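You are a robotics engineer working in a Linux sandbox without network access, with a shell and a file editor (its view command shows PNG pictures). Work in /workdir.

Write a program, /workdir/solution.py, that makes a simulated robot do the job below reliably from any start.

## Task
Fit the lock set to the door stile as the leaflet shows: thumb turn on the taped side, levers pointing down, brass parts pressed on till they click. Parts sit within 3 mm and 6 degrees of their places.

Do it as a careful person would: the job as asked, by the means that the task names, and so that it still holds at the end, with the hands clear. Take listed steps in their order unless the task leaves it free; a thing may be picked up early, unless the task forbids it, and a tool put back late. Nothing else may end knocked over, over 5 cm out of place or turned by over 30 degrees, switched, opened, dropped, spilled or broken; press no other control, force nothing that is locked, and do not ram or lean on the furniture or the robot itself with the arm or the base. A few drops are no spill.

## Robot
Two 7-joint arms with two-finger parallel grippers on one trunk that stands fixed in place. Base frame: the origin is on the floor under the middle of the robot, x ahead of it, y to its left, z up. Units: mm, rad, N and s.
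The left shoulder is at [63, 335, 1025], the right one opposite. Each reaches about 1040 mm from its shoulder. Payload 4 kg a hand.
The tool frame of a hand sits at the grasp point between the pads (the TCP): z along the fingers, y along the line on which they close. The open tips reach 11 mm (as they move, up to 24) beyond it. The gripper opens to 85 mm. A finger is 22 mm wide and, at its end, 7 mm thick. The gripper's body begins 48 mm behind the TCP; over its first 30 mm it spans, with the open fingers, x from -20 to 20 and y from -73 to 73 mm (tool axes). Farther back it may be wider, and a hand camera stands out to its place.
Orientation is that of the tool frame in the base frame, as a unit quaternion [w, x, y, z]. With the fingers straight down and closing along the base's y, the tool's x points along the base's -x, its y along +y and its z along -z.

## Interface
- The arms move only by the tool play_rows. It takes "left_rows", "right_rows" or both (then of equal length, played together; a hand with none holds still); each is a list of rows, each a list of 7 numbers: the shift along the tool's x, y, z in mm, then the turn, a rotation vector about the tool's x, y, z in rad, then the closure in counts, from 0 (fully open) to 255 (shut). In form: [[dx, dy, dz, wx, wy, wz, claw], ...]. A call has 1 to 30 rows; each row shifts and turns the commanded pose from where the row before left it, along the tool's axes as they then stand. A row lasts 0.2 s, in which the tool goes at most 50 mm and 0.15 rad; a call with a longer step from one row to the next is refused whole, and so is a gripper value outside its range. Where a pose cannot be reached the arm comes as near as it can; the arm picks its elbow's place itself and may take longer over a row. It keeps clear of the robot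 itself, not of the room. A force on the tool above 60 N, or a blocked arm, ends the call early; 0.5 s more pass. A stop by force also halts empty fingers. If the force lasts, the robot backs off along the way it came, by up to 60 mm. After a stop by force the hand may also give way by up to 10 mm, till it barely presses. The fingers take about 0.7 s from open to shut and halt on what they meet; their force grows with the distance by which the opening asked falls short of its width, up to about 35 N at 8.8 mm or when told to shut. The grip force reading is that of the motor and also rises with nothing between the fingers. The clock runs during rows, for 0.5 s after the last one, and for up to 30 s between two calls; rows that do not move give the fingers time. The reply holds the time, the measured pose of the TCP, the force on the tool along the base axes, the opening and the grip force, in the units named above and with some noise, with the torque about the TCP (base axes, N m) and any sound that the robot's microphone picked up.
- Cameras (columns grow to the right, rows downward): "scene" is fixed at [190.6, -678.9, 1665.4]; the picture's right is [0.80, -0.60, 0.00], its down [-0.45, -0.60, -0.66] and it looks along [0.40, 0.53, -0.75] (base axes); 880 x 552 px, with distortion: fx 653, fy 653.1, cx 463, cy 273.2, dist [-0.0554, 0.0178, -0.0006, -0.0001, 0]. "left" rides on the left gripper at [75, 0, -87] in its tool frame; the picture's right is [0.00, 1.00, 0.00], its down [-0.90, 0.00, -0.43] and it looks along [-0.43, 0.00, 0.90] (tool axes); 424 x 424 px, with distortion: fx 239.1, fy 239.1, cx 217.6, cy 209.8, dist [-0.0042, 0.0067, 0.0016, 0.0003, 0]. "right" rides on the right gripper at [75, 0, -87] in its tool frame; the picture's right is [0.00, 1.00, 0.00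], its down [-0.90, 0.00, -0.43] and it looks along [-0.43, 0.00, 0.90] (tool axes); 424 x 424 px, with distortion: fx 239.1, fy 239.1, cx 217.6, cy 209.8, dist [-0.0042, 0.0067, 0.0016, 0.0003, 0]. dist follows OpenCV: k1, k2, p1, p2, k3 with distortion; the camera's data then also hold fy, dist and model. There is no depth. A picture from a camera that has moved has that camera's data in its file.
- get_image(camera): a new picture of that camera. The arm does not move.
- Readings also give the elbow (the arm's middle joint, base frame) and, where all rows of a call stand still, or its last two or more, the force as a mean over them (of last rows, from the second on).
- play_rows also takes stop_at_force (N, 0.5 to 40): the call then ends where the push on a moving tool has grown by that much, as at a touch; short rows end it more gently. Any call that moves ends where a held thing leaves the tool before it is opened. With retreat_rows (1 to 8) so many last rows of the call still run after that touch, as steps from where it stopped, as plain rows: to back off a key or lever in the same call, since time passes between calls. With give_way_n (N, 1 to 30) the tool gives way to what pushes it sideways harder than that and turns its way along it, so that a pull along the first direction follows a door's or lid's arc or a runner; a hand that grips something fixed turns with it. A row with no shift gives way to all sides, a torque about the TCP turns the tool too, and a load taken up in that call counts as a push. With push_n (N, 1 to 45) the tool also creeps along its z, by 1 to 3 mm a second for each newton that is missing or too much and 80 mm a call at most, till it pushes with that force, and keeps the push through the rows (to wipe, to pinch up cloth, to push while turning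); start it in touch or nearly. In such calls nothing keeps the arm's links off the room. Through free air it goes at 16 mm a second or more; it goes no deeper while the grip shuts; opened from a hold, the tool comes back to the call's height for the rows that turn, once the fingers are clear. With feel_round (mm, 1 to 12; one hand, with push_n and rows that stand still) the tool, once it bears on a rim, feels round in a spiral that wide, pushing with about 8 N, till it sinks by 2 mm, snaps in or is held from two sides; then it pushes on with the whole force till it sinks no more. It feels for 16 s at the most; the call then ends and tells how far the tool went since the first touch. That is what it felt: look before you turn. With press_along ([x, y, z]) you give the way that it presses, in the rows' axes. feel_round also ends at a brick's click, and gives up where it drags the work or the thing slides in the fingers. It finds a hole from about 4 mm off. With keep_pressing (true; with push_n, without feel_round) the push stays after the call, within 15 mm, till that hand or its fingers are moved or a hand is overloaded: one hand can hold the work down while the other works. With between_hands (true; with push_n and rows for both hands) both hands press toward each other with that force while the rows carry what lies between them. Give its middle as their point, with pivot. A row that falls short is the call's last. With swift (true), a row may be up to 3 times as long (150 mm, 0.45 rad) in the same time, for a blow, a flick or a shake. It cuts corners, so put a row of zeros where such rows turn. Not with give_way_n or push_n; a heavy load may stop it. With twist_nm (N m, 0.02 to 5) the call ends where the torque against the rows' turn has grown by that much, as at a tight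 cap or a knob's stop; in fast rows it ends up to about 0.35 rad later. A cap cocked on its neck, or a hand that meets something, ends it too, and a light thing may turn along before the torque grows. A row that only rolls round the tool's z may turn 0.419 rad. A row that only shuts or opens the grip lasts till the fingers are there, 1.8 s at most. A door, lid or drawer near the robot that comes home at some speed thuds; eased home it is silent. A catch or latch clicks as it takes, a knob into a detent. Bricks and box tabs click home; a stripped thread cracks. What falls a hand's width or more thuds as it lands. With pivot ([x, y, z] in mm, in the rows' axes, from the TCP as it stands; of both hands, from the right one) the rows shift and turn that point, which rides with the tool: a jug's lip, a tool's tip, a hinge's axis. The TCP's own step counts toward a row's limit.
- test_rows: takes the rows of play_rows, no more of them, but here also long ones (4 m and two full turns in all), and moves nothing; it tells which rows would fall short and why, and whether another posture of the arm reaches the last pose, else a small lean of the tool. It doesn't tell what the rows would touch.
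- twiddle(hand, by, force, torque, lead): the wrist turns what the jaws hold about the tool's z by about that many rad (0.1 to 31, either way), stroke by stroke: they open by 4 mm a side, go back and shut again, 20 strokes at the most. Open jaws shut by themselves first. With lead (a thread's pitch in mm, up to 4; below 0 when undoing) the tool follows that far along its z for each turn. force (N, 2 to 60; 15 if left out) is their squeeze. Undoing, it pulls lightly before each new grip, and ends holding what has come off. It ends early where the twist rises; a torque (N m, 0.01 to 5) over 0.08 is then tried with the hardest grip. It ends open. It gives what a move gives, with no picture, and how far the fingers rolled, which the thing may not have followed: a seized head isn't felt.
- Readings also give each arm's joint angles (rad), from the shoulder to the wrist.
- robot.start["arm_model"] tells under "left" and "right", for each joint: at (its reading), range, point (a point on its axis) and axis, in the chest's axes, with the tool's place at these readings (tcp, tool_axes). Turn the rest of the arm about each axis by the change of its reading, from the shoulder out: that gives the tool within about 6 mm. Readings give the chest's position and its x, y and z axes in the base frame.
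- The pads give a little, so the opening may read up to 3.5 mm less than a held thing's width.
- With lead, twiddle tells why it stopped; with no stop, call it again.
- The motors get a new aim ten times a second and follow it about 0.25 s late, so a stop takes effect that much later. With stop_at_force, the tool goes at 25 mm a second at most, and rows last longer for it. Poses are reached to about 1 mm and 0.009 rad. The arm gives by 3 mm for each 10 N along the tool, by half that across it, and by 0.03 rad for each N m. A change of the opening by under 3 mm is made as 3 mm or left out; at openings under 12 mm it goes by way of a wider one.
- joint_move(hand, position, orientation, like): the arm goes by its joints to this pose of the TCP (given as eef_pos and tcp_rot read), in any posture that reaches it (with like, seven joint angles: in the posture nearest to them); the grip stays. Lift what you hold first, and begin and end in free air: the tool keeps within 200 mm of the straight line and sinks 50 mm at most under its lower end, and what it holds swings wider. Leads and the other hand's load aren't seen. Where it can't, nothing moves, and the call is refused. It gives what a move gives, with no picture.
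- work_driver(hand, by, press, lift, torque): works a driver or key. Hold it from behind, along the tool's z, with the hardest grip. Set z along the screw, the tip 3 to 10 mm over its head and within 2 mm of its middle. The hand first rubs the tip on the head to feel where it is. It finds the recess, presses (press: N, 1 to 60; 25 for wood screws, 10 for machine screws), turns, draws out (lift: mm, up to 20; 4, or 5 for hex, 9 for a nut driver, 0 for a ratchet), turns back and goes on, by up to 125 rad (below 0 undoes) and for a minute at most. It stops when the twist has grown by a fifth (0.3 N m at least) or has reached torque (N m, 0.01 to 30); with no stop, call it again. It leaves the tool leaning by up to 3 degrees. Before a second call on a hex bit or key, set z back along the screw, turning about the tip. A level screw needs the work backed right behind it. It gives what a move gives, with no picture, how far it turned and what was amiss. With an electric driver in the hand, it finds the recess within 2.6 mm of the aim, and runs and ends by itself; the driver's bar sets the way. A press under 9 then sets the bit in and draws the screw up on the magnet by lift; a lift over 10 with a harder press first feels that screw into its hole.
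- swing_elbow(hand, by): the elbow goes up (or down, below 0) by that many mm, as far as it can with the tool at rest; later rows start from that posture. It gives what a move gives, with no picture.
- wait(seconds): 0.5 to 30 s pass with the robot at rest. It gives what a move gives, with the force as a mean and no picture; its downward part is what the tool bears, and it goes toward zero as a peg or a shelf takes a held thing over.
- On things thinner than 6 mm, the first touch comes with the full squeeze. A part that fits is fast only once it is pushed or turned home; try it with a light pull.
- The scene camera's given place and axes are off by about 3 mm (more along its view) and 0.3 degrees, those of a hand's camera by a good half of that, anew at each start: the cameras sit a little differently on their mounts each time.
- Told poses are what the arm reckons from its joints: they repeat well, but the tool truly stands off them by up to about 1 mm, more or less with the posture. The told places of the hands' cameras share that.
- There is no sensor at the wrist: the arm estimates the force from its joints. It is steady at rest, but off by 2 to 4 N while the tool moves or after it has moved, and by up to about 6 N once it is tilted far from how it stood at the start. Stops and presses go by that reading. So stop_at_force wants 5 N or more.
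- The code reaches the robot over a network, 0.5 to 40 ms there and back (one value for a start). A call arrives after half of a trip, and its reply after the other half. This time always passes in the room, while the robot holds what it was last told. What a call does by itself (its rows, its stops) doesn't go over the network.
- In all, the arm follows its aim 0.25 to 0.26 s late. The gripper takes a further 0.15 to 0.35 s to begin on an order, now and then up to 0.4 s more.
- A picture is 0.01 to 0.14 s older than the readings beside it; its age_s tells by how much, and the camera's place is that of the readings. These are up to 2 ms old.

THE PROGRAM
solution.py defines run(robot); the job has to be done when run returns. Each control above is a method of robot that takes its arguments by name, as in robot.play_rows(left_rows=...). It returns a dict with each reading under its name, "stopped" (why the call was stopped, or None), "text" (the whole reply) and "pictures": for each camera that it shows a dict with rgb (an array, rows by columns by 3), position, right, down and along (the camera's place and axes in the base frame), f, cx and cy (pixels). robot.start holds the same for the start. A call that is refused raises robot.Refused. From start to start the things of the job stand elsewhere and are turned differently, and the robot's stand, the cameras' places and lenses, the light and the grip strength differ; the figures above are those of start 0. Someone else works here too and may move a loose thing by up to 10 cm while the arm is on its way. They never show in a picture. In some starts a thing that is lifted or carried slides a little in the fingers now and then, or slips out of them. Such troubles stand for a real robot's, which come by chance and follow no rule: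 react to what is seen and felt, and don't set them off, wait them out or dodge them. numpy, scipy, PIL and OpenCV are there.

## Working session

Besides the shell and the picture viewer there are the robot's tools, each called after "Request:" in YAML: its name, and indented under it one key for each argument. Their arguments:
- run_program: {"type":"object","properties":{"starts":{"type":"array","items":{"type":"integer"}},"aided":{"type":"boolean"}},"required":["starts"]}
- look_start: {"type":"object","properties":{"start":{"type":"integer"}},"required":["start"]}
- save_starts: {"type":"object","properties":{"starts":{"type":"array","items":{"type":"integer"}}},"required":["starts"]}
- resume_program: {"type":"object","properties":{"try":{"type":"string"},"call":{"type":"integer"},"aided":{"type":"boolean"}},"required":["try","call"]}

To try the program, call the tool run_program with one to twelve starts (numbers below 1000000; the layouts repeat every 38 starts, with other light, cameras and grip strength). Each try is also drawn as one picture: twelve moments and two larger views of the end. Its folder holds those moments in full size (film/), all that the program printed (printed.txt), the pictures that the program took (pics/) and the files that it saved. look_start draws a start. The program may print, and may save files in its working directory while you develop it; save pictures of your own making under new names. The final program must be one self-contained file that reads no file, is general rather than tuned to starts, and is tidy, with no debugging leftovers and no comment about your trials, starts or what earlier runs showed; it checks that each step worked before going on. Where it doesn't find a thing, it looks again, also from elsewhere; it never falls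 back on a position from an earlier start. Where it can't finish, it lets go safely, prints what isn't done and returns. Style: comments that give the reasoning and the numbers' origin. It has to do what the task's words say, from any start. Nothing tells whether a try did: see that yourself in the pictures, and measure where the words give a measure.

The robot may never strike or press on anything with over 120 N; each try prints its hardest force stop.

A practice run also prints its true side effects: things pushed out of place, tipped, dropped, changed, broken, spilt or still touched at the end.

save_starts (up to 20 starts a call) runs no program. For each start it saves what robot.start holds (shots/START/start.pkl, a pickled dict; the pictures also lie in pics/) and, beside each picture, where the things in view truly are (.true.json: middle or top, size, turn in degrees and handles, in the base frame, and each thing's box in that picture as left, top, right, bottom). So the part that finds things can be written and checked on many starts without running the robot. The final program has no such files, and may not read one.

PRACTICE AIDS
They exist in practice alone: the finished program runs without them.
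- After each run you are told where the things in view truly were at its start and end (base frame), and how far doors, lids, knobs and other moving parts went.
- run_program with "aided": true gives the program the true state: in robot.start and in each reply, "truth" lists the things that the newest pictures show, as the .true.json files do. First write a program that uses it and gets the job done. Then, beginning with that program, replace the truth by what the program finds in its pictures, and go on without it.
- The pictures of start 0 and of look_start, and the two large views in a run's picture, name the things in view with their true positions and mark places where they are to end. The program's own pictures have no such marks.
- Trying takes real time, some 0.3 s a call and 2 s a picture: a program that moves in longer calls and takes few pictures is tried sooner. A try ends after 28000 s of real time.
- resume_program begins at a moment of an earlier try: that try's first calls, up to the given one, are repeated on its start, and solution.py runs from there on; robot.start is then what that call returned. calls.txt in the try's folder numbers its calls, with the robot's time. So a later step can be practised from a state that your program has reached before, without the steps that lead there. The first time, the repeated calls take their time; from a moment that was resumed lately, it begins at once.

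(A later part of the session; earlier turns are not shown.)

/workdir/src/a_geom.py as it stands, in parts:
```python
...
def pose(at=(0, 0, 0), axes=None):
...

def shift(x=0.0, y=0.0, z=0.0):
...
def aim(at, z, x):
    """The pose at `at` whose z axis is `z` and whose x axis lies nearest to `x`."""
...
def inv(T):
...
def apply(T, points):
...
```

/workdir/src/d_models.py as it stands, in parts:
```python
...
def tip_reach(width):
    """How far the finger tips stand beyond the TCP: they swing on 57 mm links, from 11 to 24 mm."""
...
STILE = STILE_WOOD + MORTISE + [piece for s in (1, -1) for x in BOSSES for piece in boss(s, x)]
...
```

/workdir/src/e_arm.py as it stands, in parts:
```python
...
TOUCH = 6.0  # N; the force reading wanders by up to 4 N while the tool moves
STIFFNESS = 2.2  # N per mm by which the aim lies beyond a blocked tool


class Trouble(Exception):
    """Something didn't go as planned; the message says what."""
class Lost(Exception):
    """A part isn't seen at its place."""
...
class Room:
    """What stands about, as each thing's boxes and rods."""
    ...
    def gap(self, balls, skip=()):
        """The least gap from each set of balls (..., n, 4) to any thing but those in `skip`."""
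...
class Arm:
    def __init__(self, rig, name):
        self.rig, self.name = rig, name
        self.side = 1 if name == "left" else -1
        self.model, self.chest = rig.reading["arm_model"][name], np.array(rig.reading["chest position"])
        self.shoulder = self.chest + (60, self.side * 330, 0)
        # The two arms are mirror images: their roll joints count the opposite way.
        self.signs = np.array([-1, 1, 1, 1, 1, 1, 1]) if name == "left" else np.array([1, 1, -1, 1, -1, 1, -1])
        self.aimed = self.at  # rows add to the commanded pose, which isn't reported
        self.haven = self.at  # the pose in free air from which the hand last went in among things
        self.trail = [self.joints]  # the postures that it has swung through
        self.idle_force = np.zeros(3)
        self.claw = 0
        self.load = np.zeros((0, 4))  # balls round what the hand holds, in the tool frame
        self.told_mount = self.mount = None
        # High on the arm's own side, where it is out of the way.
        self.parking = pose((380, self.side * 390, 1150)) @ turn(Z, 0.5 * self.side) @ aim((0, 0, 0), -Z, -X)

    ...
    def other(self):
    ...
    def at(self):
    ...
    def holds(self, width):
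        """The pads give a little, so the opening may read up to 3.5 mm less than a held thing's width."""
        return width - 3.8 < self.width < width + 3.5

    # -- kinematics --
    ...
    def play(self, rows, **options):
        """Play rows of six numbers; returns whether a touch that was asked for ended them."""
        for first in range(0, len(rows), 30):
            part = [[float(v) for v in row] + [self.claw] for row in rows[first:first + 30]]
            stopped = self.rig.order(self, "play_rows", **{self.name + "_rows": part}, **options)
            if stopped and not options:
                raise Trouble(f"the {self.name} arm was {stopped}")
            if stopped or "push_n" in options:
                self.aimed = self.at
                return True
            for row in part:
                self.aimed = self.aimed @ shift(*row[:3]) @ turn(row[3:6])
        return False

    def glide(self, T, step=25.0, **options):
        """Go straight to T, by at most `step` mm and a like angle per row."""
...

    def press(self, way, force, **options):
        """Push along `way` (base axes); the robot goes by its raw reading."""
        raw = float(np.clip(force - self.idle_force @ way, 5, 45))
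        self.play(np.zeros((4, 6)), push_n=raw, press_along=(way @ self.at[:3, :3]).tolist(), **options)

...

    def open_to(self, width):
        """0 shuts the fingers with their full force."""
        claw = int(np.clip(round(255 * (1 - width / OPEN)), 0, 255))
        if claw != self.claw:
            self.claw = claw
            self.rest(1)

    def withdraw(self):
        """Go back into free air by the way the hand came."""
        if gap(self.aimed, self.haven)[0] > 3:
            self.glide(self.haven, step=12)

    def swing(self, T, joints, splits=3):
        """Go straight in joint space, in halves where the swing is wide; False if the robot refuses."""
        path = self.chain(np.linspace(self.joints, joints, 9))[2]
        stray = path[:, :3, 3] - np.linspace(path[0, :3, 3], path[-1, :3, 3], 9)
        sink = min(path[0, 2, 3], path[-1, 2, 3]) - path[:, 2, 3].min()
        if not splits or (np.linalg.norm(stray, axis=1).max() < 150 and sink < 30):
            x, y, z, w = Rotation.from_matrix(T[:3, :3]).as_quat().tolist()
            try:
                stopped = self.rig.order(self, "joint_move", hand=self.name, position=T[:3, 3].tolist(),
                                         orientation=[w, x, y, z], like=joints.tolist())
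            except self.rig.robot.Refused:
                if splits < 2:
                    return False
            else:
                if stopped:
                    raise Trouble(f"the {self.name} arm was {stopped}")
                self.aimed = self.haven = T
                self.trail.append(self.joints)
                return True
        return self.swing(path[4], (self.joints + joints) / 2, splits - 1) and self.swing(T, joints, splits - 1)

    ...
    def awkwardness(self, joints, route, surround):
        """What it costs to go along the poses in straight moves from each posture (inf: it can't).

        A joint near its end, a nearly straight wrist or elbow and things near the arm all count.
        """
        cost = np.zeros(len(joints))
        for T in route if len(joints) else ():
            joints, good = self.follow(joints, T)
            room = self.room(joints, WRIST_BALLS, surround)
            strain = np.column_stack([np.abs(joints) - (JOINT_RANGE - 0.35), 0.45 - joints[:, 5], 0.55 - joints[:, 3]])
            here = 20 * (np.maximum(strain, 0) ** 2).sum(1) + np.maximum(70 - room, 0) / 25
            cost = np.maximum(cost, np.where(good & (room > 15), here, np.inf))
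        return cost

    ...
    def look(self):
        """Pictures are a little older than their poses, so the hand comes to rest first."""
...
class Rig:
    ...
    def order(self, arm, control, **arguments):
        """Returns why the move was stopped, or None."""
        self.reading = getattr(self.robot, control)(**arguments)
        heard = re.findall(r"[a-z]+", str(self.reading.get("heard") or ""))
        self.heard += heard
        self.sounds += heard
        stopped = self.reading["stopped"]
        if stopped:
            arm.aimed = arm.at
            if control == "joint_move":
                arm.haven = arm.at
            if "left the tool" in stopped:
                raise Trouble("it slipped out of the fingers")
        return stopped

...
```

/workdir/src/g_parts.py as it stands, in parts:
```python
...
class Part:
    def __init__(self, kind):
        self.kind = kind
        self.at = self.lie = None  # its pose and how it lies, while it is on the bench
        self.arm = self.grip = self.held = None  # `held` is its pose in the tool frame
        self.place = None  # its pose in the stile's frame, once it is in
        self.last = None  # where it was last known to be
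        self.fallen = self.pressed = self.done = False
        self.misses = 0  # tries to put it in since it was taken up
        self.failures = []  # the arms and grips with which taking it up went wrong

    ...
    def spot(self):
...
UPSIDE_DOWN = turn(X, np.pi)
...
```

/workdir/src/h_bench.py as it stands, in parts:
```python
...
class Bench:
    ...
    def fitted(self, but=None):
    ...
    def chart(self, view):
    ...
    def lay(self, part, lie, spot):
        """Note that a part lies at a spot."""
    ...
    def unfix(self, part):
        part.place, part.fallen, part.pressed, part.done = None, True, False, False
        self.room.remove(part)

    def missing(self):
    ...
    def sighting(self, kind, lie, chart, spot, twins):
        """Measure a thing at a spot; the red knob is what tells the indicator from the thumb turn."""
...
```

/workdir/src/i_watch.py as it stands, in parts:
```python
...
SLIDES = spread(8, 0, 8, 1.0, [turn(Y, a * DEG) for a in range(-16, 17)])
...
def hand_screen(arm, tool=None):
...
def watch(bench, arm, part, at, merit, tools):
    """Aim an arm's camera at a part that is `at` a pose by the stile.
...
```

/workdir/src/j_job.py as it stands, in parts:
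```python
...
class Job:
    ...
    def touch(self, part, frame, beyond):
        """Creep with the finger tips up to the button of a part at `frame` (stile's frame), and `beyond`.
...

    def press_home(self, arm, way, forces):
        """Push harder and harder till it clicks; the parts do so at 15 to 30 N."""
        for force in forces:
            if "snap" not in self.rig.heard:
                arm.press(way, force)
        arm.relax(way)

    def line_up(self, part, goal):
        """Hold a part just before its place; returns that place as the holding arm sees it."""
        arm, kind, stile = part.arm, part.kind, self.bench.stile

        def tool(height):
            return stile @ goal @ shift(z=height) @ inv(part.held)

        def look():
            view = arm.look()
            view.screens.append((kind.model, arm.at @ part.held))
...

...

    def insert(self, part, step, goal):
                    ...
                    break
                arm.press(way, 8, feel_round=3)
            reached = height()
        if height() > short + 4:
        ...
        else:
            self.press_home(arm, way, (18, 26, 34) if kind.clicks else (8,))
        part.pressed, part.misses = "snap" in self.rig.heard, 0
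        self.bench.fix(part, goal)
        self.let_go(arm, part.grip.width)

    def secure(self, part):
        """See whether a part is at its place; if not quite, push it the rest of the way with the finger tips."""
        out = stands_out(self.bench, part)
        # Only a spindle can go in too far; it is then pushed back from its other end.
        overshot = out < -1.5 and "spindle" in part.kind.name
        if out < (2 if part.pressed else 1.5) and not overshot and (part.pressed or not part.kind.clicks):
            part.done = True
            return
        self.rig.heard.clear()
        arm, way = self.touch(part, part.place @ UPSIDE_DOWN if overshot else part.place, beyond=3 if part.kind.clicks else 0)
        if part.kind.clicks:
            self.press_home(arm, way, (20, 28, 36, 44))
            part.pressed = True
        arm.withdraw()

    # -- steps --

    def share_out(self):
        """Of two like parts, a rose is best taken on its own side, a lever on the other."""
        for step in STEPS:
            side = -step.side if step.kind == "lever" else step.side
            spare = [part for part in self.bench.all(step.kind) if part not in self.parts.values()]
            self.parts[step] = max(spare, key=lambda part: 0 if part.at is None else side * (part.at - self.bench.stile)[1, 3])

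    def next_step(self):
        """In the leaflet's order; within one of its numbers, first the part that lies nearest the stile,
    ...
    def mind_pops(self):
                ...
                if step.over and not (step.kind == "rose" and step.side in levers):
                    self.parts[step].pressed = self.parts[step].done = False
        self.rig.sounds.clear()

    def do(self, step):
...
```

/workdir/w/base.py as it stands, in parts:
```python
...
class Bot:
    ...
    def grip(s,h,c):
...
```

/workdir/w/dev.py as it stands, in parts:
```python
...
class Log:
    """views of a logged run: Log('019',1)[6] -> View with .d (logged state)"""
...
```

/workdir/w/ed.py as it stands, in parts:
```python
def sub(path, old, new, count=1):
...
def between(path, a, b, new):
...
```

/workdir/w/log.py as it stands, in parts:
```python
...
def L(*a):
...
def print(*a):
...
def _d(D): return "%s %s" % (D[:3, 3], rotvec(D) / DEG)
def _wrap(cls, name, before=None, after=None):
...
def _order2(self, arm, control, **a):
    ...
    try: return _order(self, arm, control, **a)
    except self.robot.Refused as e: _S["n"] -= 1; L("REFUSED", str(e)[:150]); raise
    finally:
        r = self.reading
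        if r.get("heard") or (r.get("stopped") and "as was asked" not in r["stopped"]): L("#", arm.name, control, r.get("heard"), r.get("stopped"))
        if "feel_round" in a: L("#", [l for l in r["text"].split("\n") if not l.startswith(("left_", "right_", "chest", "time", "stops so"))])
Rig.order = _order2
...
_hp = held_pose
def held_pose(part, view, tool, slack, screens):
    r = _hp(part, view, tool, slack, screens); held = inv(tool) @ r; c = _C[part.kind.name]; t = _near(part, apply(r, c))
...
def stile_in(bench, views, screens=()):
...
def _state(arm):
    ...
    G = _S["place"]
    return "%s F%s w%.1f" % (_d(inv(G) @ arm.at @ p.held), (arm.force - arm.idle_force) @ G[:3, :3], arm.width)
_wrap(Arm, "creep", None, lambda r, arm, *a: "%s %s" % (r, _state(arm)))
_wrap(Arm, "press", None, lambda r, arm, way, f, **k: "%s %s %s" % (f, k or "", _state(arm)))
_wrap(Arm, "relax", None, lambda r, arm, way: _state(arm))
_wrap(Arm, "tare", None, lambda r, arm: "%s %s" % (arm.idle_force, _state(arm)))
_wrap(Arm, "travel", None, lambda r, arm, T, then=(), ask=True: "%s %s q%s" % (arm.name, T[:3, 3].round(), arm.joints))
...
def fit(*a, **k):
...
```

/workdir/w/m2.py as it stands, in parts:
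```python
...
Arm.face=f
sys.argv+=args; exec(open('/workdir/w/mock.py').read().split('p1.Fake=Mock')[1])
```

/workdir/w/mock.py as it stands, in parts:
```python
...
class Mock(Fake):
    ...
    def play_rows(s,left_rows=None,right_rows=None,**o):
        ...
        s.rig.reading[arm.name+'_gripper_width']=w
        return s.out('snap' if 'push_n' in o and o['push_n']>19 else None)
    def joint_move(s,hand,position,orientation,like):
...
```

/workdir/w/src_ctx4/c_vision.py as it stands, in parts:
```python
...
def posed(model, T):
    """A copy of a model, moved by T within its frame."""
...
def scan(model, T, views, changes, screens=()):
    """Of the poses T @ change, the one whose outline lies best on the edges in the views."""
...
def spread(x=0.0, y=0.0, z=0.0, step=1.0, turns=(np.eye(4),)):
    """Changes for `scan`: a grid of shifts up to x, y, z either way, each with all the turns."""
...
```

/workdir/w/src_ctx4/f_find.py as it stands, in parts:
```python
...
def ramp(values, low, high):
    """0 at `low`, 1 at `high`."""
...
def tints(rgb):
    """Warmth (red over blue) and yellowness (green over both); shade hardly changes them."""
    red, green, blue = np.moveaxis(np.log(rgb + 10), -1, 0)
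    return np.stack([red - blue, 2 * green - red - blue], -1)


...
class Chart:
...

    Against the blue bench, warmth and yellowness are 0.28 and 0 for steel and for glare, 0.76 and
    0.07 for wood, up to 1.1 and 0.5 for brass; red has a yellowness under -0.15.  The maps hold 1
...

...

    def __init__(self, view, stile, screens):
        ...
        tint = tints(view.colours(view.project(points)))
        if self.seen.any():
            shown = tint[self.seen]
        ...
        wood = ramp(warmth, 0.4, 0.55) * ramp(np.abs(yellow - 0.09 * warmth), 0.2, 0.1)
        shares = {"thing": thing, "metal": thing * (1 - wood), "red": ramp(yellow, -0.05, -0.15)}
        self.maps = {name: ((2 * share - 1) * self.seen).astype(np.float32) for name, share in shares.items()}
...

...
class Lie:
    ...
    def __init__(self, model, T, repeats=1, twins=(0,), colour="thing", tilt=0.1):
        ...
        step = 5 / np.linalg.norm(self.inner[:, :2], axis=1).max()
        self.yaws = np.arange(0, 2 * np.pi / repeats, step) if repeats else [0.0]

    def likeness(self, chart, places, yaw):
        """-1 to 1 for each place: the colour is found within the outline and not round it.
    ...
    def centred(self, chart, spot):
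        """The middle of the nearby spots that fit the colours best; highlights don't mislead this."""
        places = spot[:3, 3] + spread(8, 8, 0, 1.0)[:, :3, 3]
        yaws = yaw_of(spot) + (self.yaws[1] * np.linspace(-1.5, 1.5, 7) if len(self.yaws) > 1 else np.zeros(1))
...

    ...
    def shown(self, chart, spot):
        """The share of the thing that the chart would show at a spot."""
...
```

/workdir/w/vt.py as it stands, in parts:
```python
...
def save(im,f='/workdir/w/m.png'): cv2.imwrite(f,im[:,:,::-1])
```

```bash
cd /workdir; sed -n '/======== long/,$p' runs/020_start511/log.txt | cut -c1-200 | grep -v -E "sight stile|tare|secure" | head -70; grep survey runs/020_start511/log.txt; echo; sed -n '/======== left rose/,$p' runs/020_start504/log.txt | cut -c1-200 | grep -v -E "sight" | head -40
```

```text
  57   104 do ======== long spindle cpu 21
  57   104  pick 
  57   104   pick -> 1.9 right #4 z[-0.2  0.3 -0.9]
  59   115   travel -> left [ 380.  390. 1150.] q[-1.4  0.2 -1.5  1.5  0.2  1.6  2.6]
  61   120   travel -> right [ 493. -577.  901.] q[-0.8  0.9 -0.5  1.1  0.2  1.5  2.6]
  63   121    sight long spindle 0 [ 440.8 -503.2] 0.33
  63   121    sight short spindle 0 [ 390.5 -537.5] 0.37
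  63   121    sight faceplate 0 [ 489.6 -468.8] 0.58
  63   121    sight rest 0 [ 444.2 -500. ] 0.47
  63   121    sight long spindle 0 [ 515.8 -494.8] 0.19
  63   121    sight long spindle 0 [ 502.  -474.7] 0.19
  63   121    sight long spindle 0 [ 489.8 -457.2] 0.17
  63   121    sight long spindle 0 [ 385.5 -528.9] 0.16
  63   121    sight short spindle 0 [ 382.8 -475.9] 0.04
  63   121    sight short spindle 0 [ 462.3 -562.9] 0.03
  63   121    sight short spindle 0 [ 398.5 -463.7] 0.02
  63   121    sight short spindle 0 [ 390.5 -537.5] 0.37
  63   121   refresh -> ('pic12', None, [([441.0, -503.0, 764.0], -55.0, 0)])
  63   121  pick -> -
  63   121  find [ 440.2 -502.3  740. ]
  64   124   travel -> right [ 439. -550. 1055.] q[-1.   0.5 -0.6  1.3  0.   1.6  2. ]
  66   125   sight long spindle 0 [ 437.2 -498.3] 0.46
  66   125   sight long spindle 0 [ 385.7 -529.6] 0.40
  67   129   travel -> right [ 375. -572. 1055.] q[-0.9  0.2  0.   1.6 -0.3  1.3  1.7]
  69   130   sight long spindle 0 [ 440.4 -501.9] 0.50
  70   133   travel -> right [ 519. -387. 1055.] q[-0.3  0.4 -0.   1.3 -0.3  1.5  1.9]
  72   134   sight long spindle 0 [ 440.4 -502.8] 0.62
  72   134   sight long spindle 0 [ 382.4 -522.7] 0.44
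  72   134   sight long spindle 0 [ 432.4 -491.5] 0.47
  72   134  find -> (array([ 440.4, -502.8]), 0, [([441.0, -503.0, 764.0], -55.0, 0)])
  72   134  pick 
  72   134   pick -> 2.5 right #5 z[-0.2  0.3 -0.9]
  73   142   travel -> right [ 493. -578.  901.] q[-0.4  0.8  0.5  1.2 -0.4  1.6 -0.1]
  75   143    sight long spindle 0 [ 440.8 -503.2] 0.30
  75   143    sight short spindle 0 [ 391.  -537.3] 0.29
  75   143    sight faceplate 0 [ 490.3 -469.1] 0.66
  75   143    sight thumb turn 0 [ 548.2 -260.3] 0.28
  75   143    sight rest 0 [ 444.6 -499.7] 0.48
  75   143    sight lever 1 [ 391.5 -317.4] 0.38
  75   143    sight long spindle 0 [ 401.2 -483. ] 0.15
  75   143    sight long spindle 0 [ 501.  -472.9] 0.19
  75   143    sight long spindle 0 [ 441.4 -454.7] 0.10
  75   143    sight long spindle 0 [ 471.4 -430.3] 0.18
  75   143    sight short spindle 0 [ 416.8 -470.4] 0.14
  75   143    sight short spindle 0 [ 426.3 -462.9] 0.15
  75   143    sight short spindle 0 [ 384.5 -493.3] 0.19
  75   143    sight short spindle 0 [ 483.3 -563.1] 0.16
  75   143    sight thumb turn 0 [ 637.1 -351.4] 0.19
  75   143    sight thumb turn 0 [ 547.5 -262.8] 0.29
  75   143    sight thumb turn 0 [ 349.4 -325.2] 0.14
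  75   143    sight thumb turn 0 [ 415.4 -575.9] 0.12
  75   143   refresh -> ('pic16', None, [([441.0, -503.0, 764.0], -55.0, 0)])
  75   143  pick -> -
  75   143  find [ 440.4 -502.8  740. ]
  76   150   travel -> right [ 475. -469. 1055.] q[ 0.5  0.6  1.1  1.4 -0.2  1.6 -1.8]
  78   151   sight long spindle 0 [ 437.4 -498.7] 0.45
  78   151   sight long spindle 0 [ 385.8 -529.6] 0.38
  79   153   travel -> right [ 444. -506. 1055.] q[ 0.4  0.5  1.2  1.4 -0.2  1.5 -1.7]
  81   154   sight long spindle 0 [ 439.6 -501.5] 0.56
  81   154  find -> (array([ 439.6, -501.5]), 0, [([441.0, -503.0, 764.0], -55.0, 0)])
  81   154  pick 
  81   154   pick -> 2.9 right #4 z[-0.2  0.3 -0.9]
  82   168   travel -> right [ 492. -576.  901.] q[-0.8  0.9 -0.5  1.1  0.2  1.5  2.6]
  84   169    sight long spindle 0 [ 440.8 -503.2] 0.41
  84   169    sight short spindle 0 [ 391.  -538.2] 0.45
  84   169    sight faceplate 0 [ 489.8 -469. ] 0.62
  84   169    sight rest 0 [ 444.4 -500.2] 0.50
  84   169    sight long spindle 0 [ 440.8 -503.2] 0.41
  84   169    sight long spindle 0 [ 516.2 -495.2] 0.18
  84   169    sight long spindle 0 [ 503.5 -476.7] 0.16
   7    14 survey -> [518.8 -98.7 919.1] [-0.  -0.   0.1] leaflet [ 740.8 -346.2] lock[655.1 256.4] long spindle[ 440.2 -502.3] short spindle[ 391.2 -536.9] faceplate[ 489.5 -467.2] indicator[594.3  88. ] thumb turn[ 547.1 -257.7] rose[719.6  10.6] lever[367.6  52.7] rest[ 444.1 -499.8] rose[ 644.6 -336.2] lever[ 395.2 -317.6]

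 426   650 do ======== left rose cpu 47
 426   650  pick 
 426   650   pick -> 0.7 left #3 z[-0.1 -0.1 -1. ]
 427   655   travel -> right [ 380. -390. 1150.] q[-1.4  0.2 -1.5  1.5  0.2  1.6  2.6]
 429   666   travel -> left [575. 120. 882.] q[ 0.3  0.8 -0.   1.2 -0.2  1.2 -1. ]
 431   667   refresh -> ('pic64', (array([555.8, 100.1, 739.6]), -1), [([639.0, 90.0, 745.0], -57.0, 0), ([557.0, 98.0, 745.0], 78.0, 0)])
 435   671   refresh -> ('pic65', (array([556.7, 100.4, 740.4]), 9), [([639.0, 90.0, 745.0], -57.0, 0), ([557.0, 98.0, 745.0], 78.0, 0)])
 437   676   creep -> False left at [557.6 101.2 764.3] F[0.7 1.4 3.9] w61.9
 448   686   grasp -> width 49.7 F[-0.9  0.3  0.1] off [1.1 0.  0.5] [0.  0.3 0. ]
 450   690  pick -> left w50 #3
 450   690  insert left w50 #3
 452   701   travel -> left [532. 141. 863.] q[-0.8  1.4 -1.   1.7 -0.3  0.8  2.1]
 456   704    REFUSED it found no way there; nothing moved
 457   707    REFUSED it found no way there; nothing moved
 458   709    REFUSED it found no way there; nothing moved
 459   709    REFUSED it found no way there; nothing moved
 459   709    REFUSED it found no way there; nothing moved
 459   709    REFUSED it found no way there; nothing moved
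 460   710    REFUSED it found no way there; nothing moved
 460   710    REFUSED it found no way there; nothing moved
 460   710    REFUSED it found no way there; nothing moved
 461   711    REFUSED it found no way there; nothing moved
 461   711    REFUSED it found no way there; nothing moved
 461   711    REFUSED it found no way there; nothing moved
 461   711  PRINT left rose: the right arm finds no clear way to [341.  66. 962.]
 461   711  recover 
 462   712  insert left w50 #3
 463   716   travel -> right [ 380. -390. 1150.] q[-1.4  0.2 -1.5  1.5  0.2  1.6  2.5]
 464   716   travel -> left [532. 141. 863.] q[-0.8  1.4 -1.   1.7 -0.3  0.8  2.1]
 467   718    REFUSED it found no way there; nothing moved
 468   721    REFUSED it found no way there; nothing moved
 469   722    REFUSED it found no way there; nothing moved
 470   723    REFUSED it found no way there; nothing moved
 470   723    REFUSED it found no way there; nothing moved
 470   723    REFUSED it found no way there; nothing moved
 471   724    REFUSED it found no way there; nothing moved
 471   724    REFUSED it found no way there; nothing moved
 471   724    REFUSED it found no way there; nothing moved
 472   725    REFUSED it found no way there; nothing moved
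 472   725    REFUSED it found no way there; nothing moved
```

```bash
cd /workdir; ls runs/020_start504/film | head -20; grep -h -c REFUSED runs/020_start*/log.txt | tr '\n' ' '; grep -E "^ *(45[0-9]|46[01]) " runs/020_start504/calls.txt | cut -c1-330; python - <<'E'
from PIL import Image
import glob
fs=sorted(glob.glob('/workdir/runs/020_start504/film/*'))
ims=[Image.open(f).convert('RGB') for f in (fs[0],fs[9],fs[10],fs[-1])]
print([i.size for i in ims])
W=Image.new('RGB',(1600,1000))
for k,i in enumerate(ims): W.paste(i.resize((800,500)),(800*(k%2),500*(k//2)))
W.save('/workdir/w/m.png')
E
```

```text
00_0s.png
01_35s.png
02_70s.png
03_98s.png
04_135s.png
05_208s.png
06_264s.png
07_371s.png
08_459s.png
09_569s.png
10_778s.png
11_860s.png
0 0 0 0 120 0 1 0 0 0 2 0 450 689.5 s play_rows
451 698.3 s joint_move
452 700.7 s joint_move
453 701.6 s play_rows
454 701.6 s get_image
455 702.3 s play_rows
456 704.2 s play_rows
457 706.9 s joint_move
458 708.6 s joint_move
459 709.4 s joint_move
460 710.2 s joint_move
461 711.0 s joint_move
[(640, 400), (640, 400), (640, 400), (640, 400)]
```

View /workdir/w/m.png

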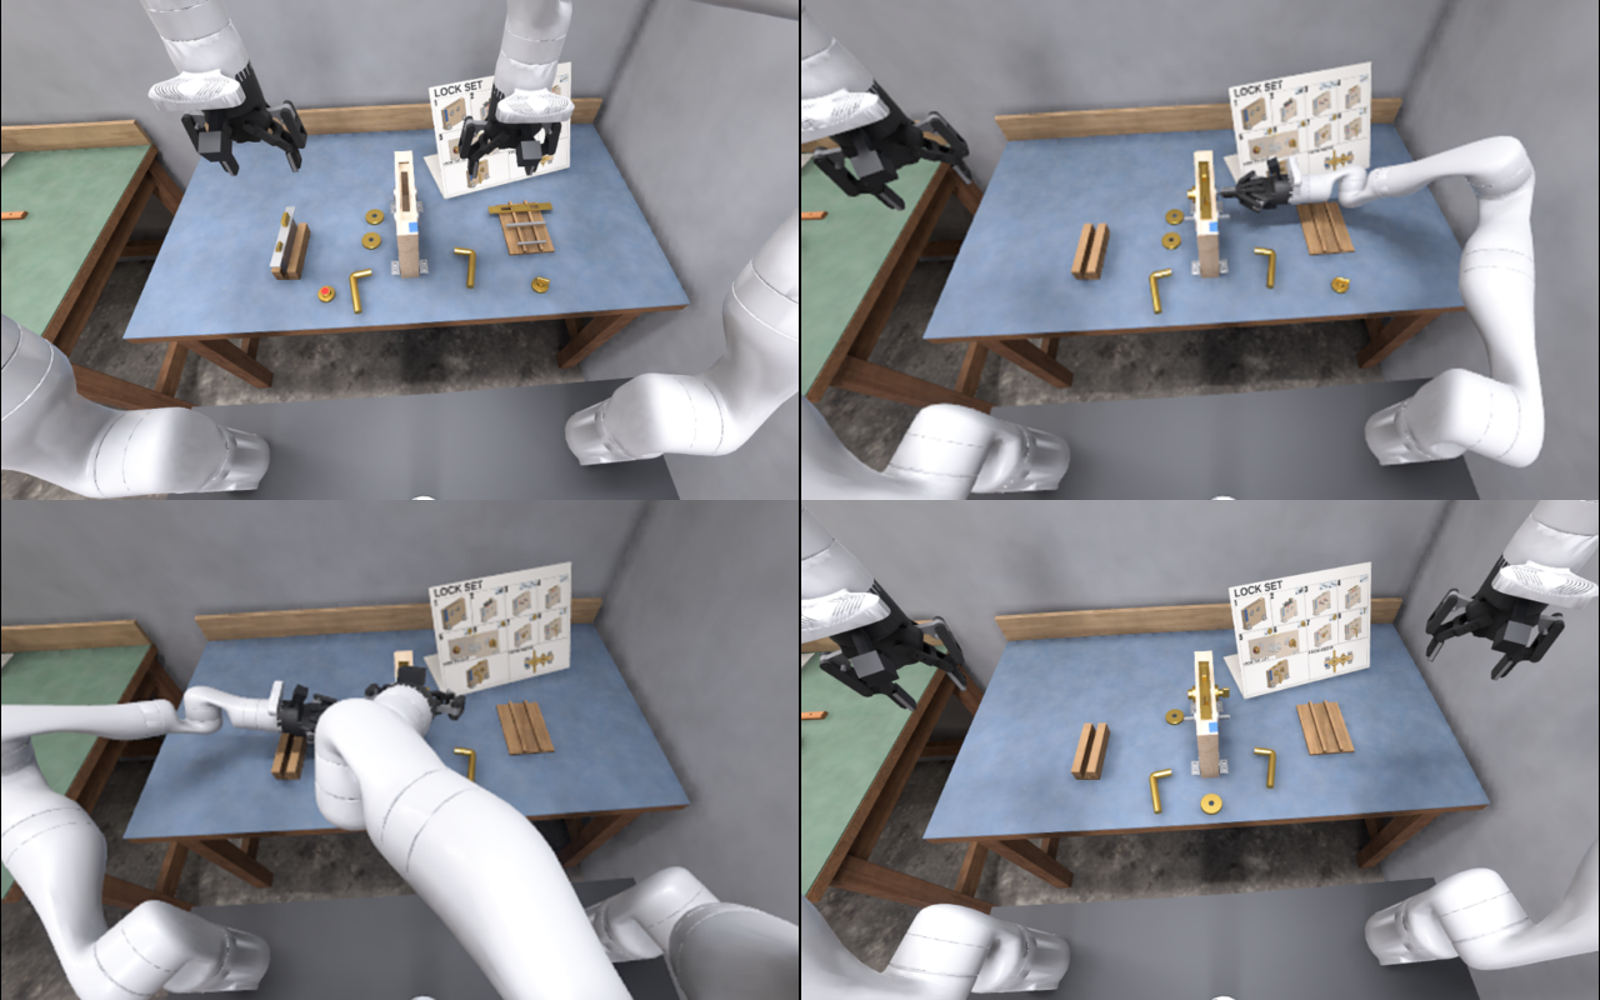

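```bash
cd /workdir/w; cat > /tmp/e.py <<'E'
from ed import *
# --- colours
sub('f_find.py','''    red, green, blue = np.moveaxis(np.log(rgb + 10), -1, 0)
''','''    red, green, blue = np.moveaxis(np.log(rgb + 10), -1, 0)
    blue = np.where(rgb[..., 2] > 248, np.maximum(blue, 2 * green - red), blue)  # glare cuts blue off first
''')
between('f_find.py','    Against the blue bench,','    """\n\n    CELL','''    Against the blue bench, steel has a warmth of 0.15 to 0.3, the more the bluer the bench comes
    out, and wood at least 0.2 above that.  Yellowness is 0 for steel, 0.07 for wood, up to 0.5 for
    brass and under -0.15 for red.  The maps hold 1 for yes, -1 for no and 0 where the bench isn't seen.
''')
between('f_find.py','        if self.seen.any():','        shares = {','''        shown = tint[self.seen] if self.seen.any() else np.zeros((1, 2))
        bench = np.median(shown[shown[:, 0] <= np.percentile(shown[:, 0], 10) + 0.06], axis=0)
        warmth, yellow = np.moveaxis(tint - bench, -1, 0)
        steel = np.clip(0.11 - 0.5 * bench[0], 0.15, 0.3)
        thing = ramp(warmth, 0.32 * steel, 0.7 * steel)
        wood = ramp(warmth - steel, 0.12, 0.25) * ramp(np.abs(yellow - 0.09 * warmth), 0.2, 0.1)
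''')
sub('f_find.py','''        self.yaws = np.arange(0, 2 * np.pi / repeats, step) if repeats else [0.0]
''','''        self.yaws = np.arange(0, 2 * np.pi / repeats, step) if repeats else [0.0]
        self.slide = max(8, 0.2 * np.ptp(corners[:, 0]))  # a long thing's place is least sure along it
''')
sub('f_find.py','spread(8, 8, 0, 1.0)[:, :3, 3]','spread(self.slide, 8, 0, 1.0)[:, :3, 3] @ spot[:3, :3].T')
E
cat ed.py; PYTHONPATH=. python /tmp/e.py; python g1.py | grep -v along; cat > v1.py <<'E'
# survey + close-look vision against truth on logged runs: v1.py RUN starts...
from dev import *
import time
NAME={'mortise lock':'lock','lock faceplate':'faceplate','lever rose':'rose','red indicator':'indicator','door lever':'lever','parts rest':'rest'}
class R:
    def __init__(s): s.room=Room()
def truths(d): return [(NAME.get(t['name'],t['name']),np.array(t['centre'],float),t['yaw'],t['tilt']) for t in d['truth'] or [] if isinstance(t,dict)]
def err(p,T):
    c=[t for t in T if t[0]==p.kind.name]
    return min([np.linalg.norm(t[1][:2]-p.spot[:2,3]) for t in c],default=np.nan)
if __name__=='__main__':
  for st in sys.argv[2:]:
    lg=Log(sys.argv[1],st); b=Bench(R()); b.stile=lg.d[-1]['stile']; t0=time.time(); S={}
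    _s=Bench.sighting
    def sg(self,kind,lie,chart,spot,twins):
        r=_s(self,kind,lie,chart,spot,twins); S.setdefault(kind.name,[]).append(r); return r
    b.sighting=sg.__get__(b)
    b.spot(b.missing(),[b.chart(lg[i]) for i in (2,3)]); T=truths(lg.d[2])+truths(lg.d[3]); out=[]
    for p in b.parts:
        tr=[t for t in T if t[0]==p.kind.name]; near=lambda r:min([np.linalg.norm(t[1][:2]-r[0][:2,3]) for t in tr],default=99)<10
        if p.at is None: out.append('%s MISS(%.2f)'%(p.kind.name[:5],max([r[1] for r in S.get(p.kind.name,[]) if near(r)],default=0)))
        else: out.append('%s %.2f%s'%(p.kind.name[:5],max(r[1] for r in S[p.kind.name] if np.linalg.norm(r[0][:2,3]-p.spot[:2,3])<.01),' ERR%.0f'%err(p,T) if not err(p,T)<6 else ''))
    print(st,' '.join(out),'%.0fs'%(time.time()-t0))
    out=[]
    for i in range(4,len(lg)-1):   # hover views: followed by a view from 75 mm further along the fingers
        a,c=lg.d[i],lg.d[i+1]; D=inv(a['tool'])@c['tool']
        if a['arm']!=c['arm'] or abs(D[2,3]-75)>6 or np.linalg.norm(D[:2,3])>25 or a['width']<80 or c['width']>80: continue
        p=min((p for p in b.parts if p.at is not None and p.kind.grips),key=lambda p:np.linalg.norm(p.spot[:2,3]-apply(c['tool'],(0,0,65))[:2]),default=None)
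        if p is None or np.linalg.norm(p.spot[:2,3]-apply(c['tool'],(0,0,65))[:2])>70: continue
        o=p.kind.name[:5]
        for j in (i,i+1):
            S.clear(); ch=b.chart(lg[j]); r=b.sighting(p.kind,p.lie,ch,p.spot,p.lie.twins if j==i else (0,)); b.lay(p,p.lie,r[0]); e=err(p,truths(lg.d[j]))
            o+=' %.2f%s%s'%(r[1],'LOW' if r[1]<p.kind.least else '','' if e<2.5 else '/E%.0f'%e)
        out.append(o)
    print('     ',' | '.join(out),flush=True)
E
(python v1.py 020 500 501 502 503 504 505 > /tmp/a.txt 2>&1 & python v1.py 020 506 507 508 509 510 511 >/tmp/b.txt 2>&1; wait); cat /tmp/a.txt /tmp/b.txt
```

```text
def sub(path, old, new, count=1):
    path='/workdir/src/'+path if '/' not in path else path
    s=open(path).read(); assert old in s,(path,old[:60]); open(path,'w').write(s.replace(old,new,count))
def between(path, a, b, new):
    path='/workdir/src/'+path if '/' not in path else path
    s=open(path).read(); i=s.index(a); j=s.index(b,i) if b else len(s); open(path,'w').write(s[:i]+new+s[j:])
502 2 true like 0.52 inner 0.98 outer -0.07 share 0.41 [array([2., 2.]), array([-28.,   2.]), array([ 200., -337.]), array([47., -1.])]
502 13 true like 0.94 inner 0.95 outer -0.93 share 0.46 [array([ 2., -1.]), array([-55.,   2.]), array([-25.,  -1.]), array([32., -1.])]
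502 14 true like 0.77 inner 0.75 outer -0.38 share 0.39 [array([ 5., -1.]), array([35., -4.]), array([-22.,  -1.]), array([65., -4.])]
503 2 true like 0.60 inner 0.38 outer -0.69 share 0.70 [array([ 2., -4.]), array([29., -4.]), array([-25.,  -4.]), array([65., -4.])]
503 4 true like 0.89 inner 0.82 outer -0.96 share 0.87 [array([ 8., -1.]), array([-31.,  -1.]), array([-61.,  -1.]), array([41., -1.])]
503 7 true like 0.92 inner 0.88 outer -0.95 share 0.87 [array([ 2., -1.]), array([32., -1.]), array([-28.,   2.]), array([59., -1.])]
500 lock 0.54 long  0.87 short 0.86 facep 0.79 indic 0.73 thumb 0.56 rose 0.82 lever 0.69 rest 0.46 rose 0.79 lever 0.66 21s
      lock 0.85 0.70 | long  0.88 0.08LOW/E10 | long  -0.01LOW/E19 0.13LOW/E25 | long  0.02LOW/E27 0.14LOW/E28 | short 0.09LOW/E5 0.22LOW/E8 | facep 0.05LOW/E30 0.11LOW/E53
501 lock 0.62 long  0.82 short 0.85 facep 0.70 indic 0.54 thumb 0.59 rose 0.83 lever 0.38 rest 0.39 rose 0.80 lever 0.38 32s
      lock 0.83 0.60/E3 | short 0.69 0.66 | long  0.69 0.75 | facep 0.78 0.75 | indic 0.65 0.56 | thumb 0.45/E3 0.46/E3 | rose 0.69 0.65 | rose 0.87 0.77 | lever 0.47 0.54 | lever 0.60 0.62
502 lock MISS(0.21) long  0.90 short 0.94 facep 0.76 indic MISS(0.00) thumb 0.66 rose 0.81 lever 0.52 rest 0.49 rose 0.52 lever 0.49 ERR7 23s
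      short 0.82 0.75 | long  0.80 0.88 | facep 0.82 0.60/E3
503 lock 0.62 long  0.92 short 0.91 facep 0.82 indic 0.68 thumb 0.65 rose 0.82 lever 0.64 rest 0.44 rose 0.82 lever 0.45 25s
      lock 0.85/E4 0.86/E4 | lock 0.85/E4 0.84/E4
504 lock 0.64 long  0.90 short 0.91 facep 0.85 indic 0.54 thumb 0.71 rose 0.76 lever 0.66 rest 0.45 rose 0.74 lever 0.64 26s
      lock 0.82 0.61 | long  0.89 0.87 | short 0.87 0.84 | facep 0.83 0.71 | indic 0.63 0.56 | thumb 0.49 0.50/E3 | rose 0.71 0.64
505 lock 0.59 long  0.87 short 0.89 facep 0.77 indic 0.59 thumb 0.69 rose 0.79 lever 0.65 rest 0.44 rose 0.78 lever 0.41 ERR8 25s
      lock 0.80/E3 0.60/E3 | short 0.79 0.79 | long  0.87 0.75 | facep 0.83 0.78
506 lock 0.69 long  0.91 short 0.93 facep 0.83 indic 0.71 thumb 0.64 rose 0.83 lever 0.68 rest 0.53 rose 0.80 lever 0.65 32s
      lock 0.86 0.65 | short 0.91 0.91 | long  0.87 0.85 | facep 0.88 0.81 | indic 0.72 0.66 | thumb 0.58 0.56 | rose 0.86 0.76 | rose 0.72 0.54 | lever 0.69 0.71 | lever 0.67 0.67
507 lock 0.62 long  0.90 short 0.95 facep 0.82 indic 0.61 thumb 0.72 rose 0.82 lever 0.58 rest 0.53 rose 0.73 lever 0.54 23s
      lock 0.87/E3 0.60/E3 | short 0.84 0.73 | long  0.80 0.85 | facep 0.87 0.75/E3
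508 lock 0.42 long  0.83 short 0.84 facep 0.72 indic 0.57 thumb 0.63 rose 0.85 lever 0.66 rest 0.38 rose 0.74 lever 0.50 23s
      lock 0.81 0.59 | long  0.81 0.78 | short 0.87 0.77 | facep 0.76 0.70
509 lock 0.57 long  0.88 short 0.90 facep 0.83 indic 0.62 thumb 0.65 rose 0.82 lever 0.48 rest 0.44 rose 0.70 lever 0.48 18s
      lock 0.79/E3 0.67/E3 | long  0.83 0.88 | short 0.06LOW 0.41LOW/E5 | facep 0.01LOW/E6 0.08LOW/E6 | indic 0.64/E3 0.56/E3 | thumb 0.11LOW/E10 -0.01LOW/E12 | rose 0.71/E3 0.62/E4 | rose 0.03LOW/E8 0.05LOW/E16 | lever 0.45 0.60 | lever 0.01LOW/E21 0.02LOW/E7
510 lock 0.79 long  0.88 short 0.90 facep 0.76 indic 0.55 thumb 0.63 rose 0.77 lever 0.55 rest 0.47 rose 0.74 lever 0.51 22s
      lock 0.84 0.61 | short 0.80 0.89 | long  0.08LOW/E22 0.08LOW/E29 | facep 0.11LOW/E28 0.04LOW/E31 | indic 0.68 0.62 | thumb 0.00LOW 0.01LOW/E4 | rose 0.00LOW/E6 0.01LOW/E16 | rose 0.70 0.66 | lever 0.52 0.59
511 lock 0.66 long  0.81 short 0.75 facep 0.73 indic 0.68 thumb 0.68 rose 0.80 lever 0.60 rest 0.43 rose 0.79 lever 0.35 19s
      lock 0.85/E3 0.64/E3 | long  0.82/E3 0.83/E3
```

```bash
cd /workdir/w; cat > /tmp/e.py <<'E'
from ed import *
# --- arm
sub('e_arm.py','''STIFFNESS = 2.2  # N per mm by which the aim lies beyond a blocked tool
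''','''SLIP = "left the tool"  # how the robot words a stop for a part that has slipped out
''')
sub('e_arm.py','''        self.trail = [self.joints]  # the postures that it has swung through
''','''        self.trail = [self.joints]  # the postures that it has swung through
        self.refused = []  # and those to which the robot wouldn't go
''')
sub('e_arm.py','''        return width - 3.8 < self.width < width + 3.5
''','''        return width - 3.8 < self.width < width + 1.6
''')
sub('e_arm.py','''            if stopped and not options:
''','''            if stopped and not options and SLIP not in stopped:
''')
between('e_arm.py','    def press(self, way','    def open_to','''    def push(self, way, force):
        """Push along `way` (base axes) up to a force, and ease off; the arm gives about 1 mm for 2 N."""
        self.glide(pose((force / 2 + 5) * way) @ self.aimed, step=2, stop_at_force=force)

    def rub(self, way, force, circling=0.0, **options):
        """Keep a light push along `way`, at rest or going twice round; the robot goes by its raw reading."""
        along, share = way @ self.at[:3, :3], np.linspace(0, 1, 29 if circling else 5)[:, None]
        across = aim((0, 0, 0), along, Y)[:3, :2].T
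        path = circling * np.sqrt(np.abs(np.sin(np.pi * share))) * np.sin(4 * np.pi * share + (0, np.pi / 2)) @ across
        self.play(np.pad(np.diff(path, axis=0), ((0, 0), (0, 3))), press_along=along.tolist(),
                  push_n=float(np.clip(force - self.idle_force @ way, 5, 45)), **options)

''')
between('e_arm.py','    def withdraw(self','    def swing','''    def withdraw(self):
        """Go back into free air by the way the hand came; tips that leave a pressed part may pass for a slip."""
        for _ in range(3):
            if gap(self.aimed, self.haven)[0] > 3:
                self.glide(self.haven, step=12)

''')
sub('e_arm.py','''                if splits < 2:
                    return False
''','''                self.refused.append(joints)
                if splits < 2:
                    return False
''')
sub('e_arm.py','''        A joint near its end, a nearly straight wrist or elbow and things near the arm all count.
        """
        cost = np.zeros(len(joints))
''','''        A joint near its end, a nearly straight wrist or elbow, things near the arm and past refusals all count.
        """
        cost = 0.5 * sum((np.linalg.norm(joints - refused, axis=1) < 0.6 for refused in self.refused), np.zeros(len(joints)))
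''')
sub('e_arm.py','''            if "left the tool" in stopped:
''','''            if SLIP in stopped and len(arm.load):
''')
# --- parts
sub('g_parts.py','''        self.fallen = self.pressed = self.done = False
        self.misses = 0  # tries to put it in since it was taken up
''','''        self.fallen = self.clicked = self.done = False
        self.pressed = False  # whether it has been pushed all the way, with nothing heard to come loose since
        self.misses = 0  # tries to put it in since it was taken up, or to push it home since it was put in
''')
sub('h_bench.py','''        part.place, part.fallen, part.pressed, part.done = None, True, False, False
''','''        part.place, part.fallen, part.misses = None, True, 0
        part.clicked = part.pressed = part.done = False
''')
# --- watch
between('i_watch.py','def held_pose','','''def settled(model, T, view, near, far, slack, screens):
    """Fit a model among the changes `near` its pose T, unless one of the `far` ones fits clearly better."""
    close, away = (fit(model, scan(model, T, [view], changes, screens), [view], slack, 3.0, screens) for changes in (near, far))
    return away if away[1] > close[1] + 0.06 else close


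def held_pose(part, view, tool, slack, screens):
    """Where a view across the pads shows a held part, the hand being at `tool`."""
    pads = shift(z=tip_reach(part.grip.width) - 8)
    model, screens = posed(part.kind.model, inv(pads) @ part.held), [hand_screen(part.arm, tool), *screens]
    T, _ = settled(model, tool @ pads, view, spread(2, min(slack[1], 2), 2, 0.5), SLIDES, slack, screens)
    return T @ inv(pads) @ part.held


def stands_out(bench, part):
    """How far out of its place a fitted part stands, seen from the side; raises Lost if it isn't there."""
    axis = (bench.stile @ part.place)[:3, 2]
    arm = min(bench.rig.arms, key=lambda arm: abs(arm.at[:3, 2] @ axis))
    watch(bench, arm, part, bench.stile @ part.place, lambda way: 1 - (way @ axis) ** 2, [arm.other.at])
    view, hand = arm.look(), hand_screen(arm.other)
    stile = stile_in(bench, [view], [hand])
    place, screens = stile @ part.place, [(STILE, stile), hand, *bench.fitted(but=part)]
    # Only a spindle can go in too far.
    heights = np.arange(-8 if "spindle" in part.kind.name else 0, part.kind.short + 8, 0.5)
    T, share = settled(part.kind.model, place, view, [shift(z=z) for z in heights if abs(z) < 2],
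                       [shift(z=z) for z in heights], (0.7, 0.7, 1.5, 0.5, 0.5, 1), screens)
    if share < 0.25:
        raise Lost()
    return (inv(place) @ T)[2, 3]


''')
# --- job
between('j_job.py','    def press_home','    def line_up','''    def press_home(self, part, arm, way):
        """Push till it clicks, which the parts do at 15 to 30 N."""
        for force in (24, 38):
            if "snap" not in self.rig.heard:
                arm.push(way, force)
        part.clicked |= "snap" in self.rig.heard

''')
sub('j_job.py','''                arm.press(way, 8, feel_round=3)
''','''                arm.rub(way, 8, feel_round=3)
''')
sub('j_job.py','''        else:
            self.press_home(arm, way, (18, 26, 34) if kind.clicks else (8,))
        part.pressed, part.misses = "snap" in self.rig.heard, 0
''','''        elif kind.clicks:
            self.press_home(part, arm, way)
        else:
            arm.push(way, 10)
        part.pressed, part.misses = not short, 0
''')
between('j_job.py','    def secure','    # -- steps --','''    def secure(self, part):
        """See whether a part is at its place; if not quite, push it the rest of the way with the finger tips."""
        out, silent = stands_out(self.bench, part), part.kind.clicks and not part.clicked
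        if part.pressed and abs(out) < 2 + 0.4 * min(part.misses, 3) and not (silent and part.misses < 4):
            if silent:
                print(f"The {part.kind.name} sits in its place, but no click was heard.")
            part.done = True
            return
        if part.misses > 4:
            raise Trouble("it doesn't go home")
        part.misses += 1
        self.rig.heard.clear()
        # A spindle that has gone in too far is pushed back from its other end.
        overshot = out < -2 and "spindle" in part.kind.name
        arm, way = self.touch(part, part.place @ UPSIDE_DOWN if overshot else part.place, beyond=3 if part.kind.clicks else 0)
        if part.kind.clicks:
            self.press_home(part, arm, way)
        if part.kind.clicks and not part.clicked:
            # It rests on a rim: the faceplate has only half a millimetre of room a side.
            arm.rub(way, 10, circling=2.5)
            self.press_home(part, arm, way)
        part.pressed = True
        arm.withdraw()

''')
sub('j_job.py','''                    self.parts[step].pressed = self.parts[step].done = False
''','''                    self.parts[step].pressed = self.parts[step].done = False
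                    self.parts[step].misses = 0
''')
# --- log
sub('/workdir/w/log.py','''_wrap(Arm, "press", None, lambda r, arm, way, f, **k: "%s %s %s" % (f, k or "", _state(arm)))
_wrap(Arm, "relax", None, lambda r, arm, way: _state(arm))
''','''_wrap(Arm, "push", None, lambda r, arm, way, f: "%s %s" % (f, _state(arm)))
_wrap(Arm, "rub", None, lambda r, arm, way, f, **k: "%s %s %s" % (f, k or "", _state(arm)))
''')
sub('/workdir/w/log.py','''L("REFUSED", str(e)[:150]); raise''','''L("REFUSED", str(e)[:40], arm.name, np.round(arm.joints,2).tolist(), np.round(a.get("like", 0),2).tolist(), np.round(arm.other.joints,2).tolist()); raise''')
sub('/workdir/w/log.py','''        r = self.reading
        if r.get("heard")''','''        r = self.reading
        if r.get("truth"): _S["truth"] = r["truth"]
        if r.get("heard")''')
sub('/workdir/w/log.py','''    return "%s F%s w%.1f" % (_d(inv(G) @ arm.at @ p.held), (arm.force - arm.idle_force) @ G[:3, :3], arm.width)
''','''    sp = [(q["name"][0], q["centre"][1]) for q in (_S.get("truth") or []) if isinstance(q, dict) and "spindle" in q["name"] and abs(q["centre"][2] - 863) < 3]
    return "%s F%s w%.1f %s" % (_d(inv(G) @ arm.at @ p.held), (arm.force - arm.idle_force) @ G[:3, :3], arm.width, sp)
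''')
sub('/workdir/w/mock.py',"""'snap' if 'push_n' in o and o['push_n']>19 else None""","""'snap' if o.get('stop_at_force',0)>19 else None""")
E
PYTHONPATH=. python /tmp/e.py; grep -h "grasp ->" ../runs/020_start*/log.txt | awk '{print $6}' | sort -n | uniq -c | tr '\n' ' '; cat ../src/a_geom.py | sed -n 1,81p
```

```text
      4 5.9       3 6.0       3 6.1       3 7.9       8 8.0       7 8.1       5 9.9       4 10.0       3 10.1       1 11.9       2 18.6       8 18.8       4 18.9       3 23.9       5 24.0       2 24.1       2 24.4       1 24.7       2 24.8       1 48.7       1 49.0       1 49.6       1 49.7       1 49.9       2 50.0       1 50.4       1 50.5 import copy
import functools
import itertools
import re

import cv2
import numpy as np
from scipy import ndimage
from scipy.sparse.csgraph import dijkstra
from scipy.spatial.distance import cdist
from scipy.spatial.transform import Rotation

# ---------------------------------------------------------------------------
# Geometry.  A pose is a 4 x 4 matrix; lengths are in mm, angles in rad.
# ---------------------------------------------------------------------------

X, Y, Z = np.eye(3)
DEG = np.pi / 180


def unit(v):
    v = np.asarray(v, float)
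    return v / np.linalg.norm(v, axis=-1, keepdims=True)


def pose(at=(0, 0, 0), axes=None):
    T = np.eye(4)
    T[:3, 3] = at
    if axes is not None:
        T[:3, :3] = axes
    return T


def shift(x=0.0, y=0.0, z=0.0):
    return pose((x, y, z))


def turn(axis, angle=1.0):
    return pose(axes=Rotation.from_rotvec(np.asarray(axis, float) * angle).as_matrix())


def rolls(count):
    return [turn(Z, 2 * np.pi * i / count) for i in range(count)]


def aim(at, z, x):
    """The pose at `at` whose z axis is `z` and whose x axis lies nearest to `x`."""
    z = unit(z)
    x = unit(x - z * np.dot(x, z))
    return pose(at, np.column_stack([x, np.cross(z, x), z]))


def inv(T):
    return pose(-T[:3, :3].T @ T[:3, 3], T[:3, :3].T)


def apply(T, points):
    return np.asarray(points, float) @ T[:3, :3].T + T[:3, 3]


def rotvec(T):
    return Rotation.from_matrix(T[:3, :3]).as_rotvec()


def yaw_of(T):
    return np.arctan2(T[1, 0], T[0, 0])


def gap(A, B):
    """Distance and angle between two poses."""
    D = inv(A) @ B
    return np.linalg.norm(D[:3, 3]), np.linalg.norm(rotvec(D))


def blend(A, B, share):
    """The pose that lies `share` of the way from A to B."""
    T = A @ turn(rotvec(inv(A) @ B), share)
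    T[:3, 3] += share * (B[:3, 3] - A[:3, 3])
    return T
```

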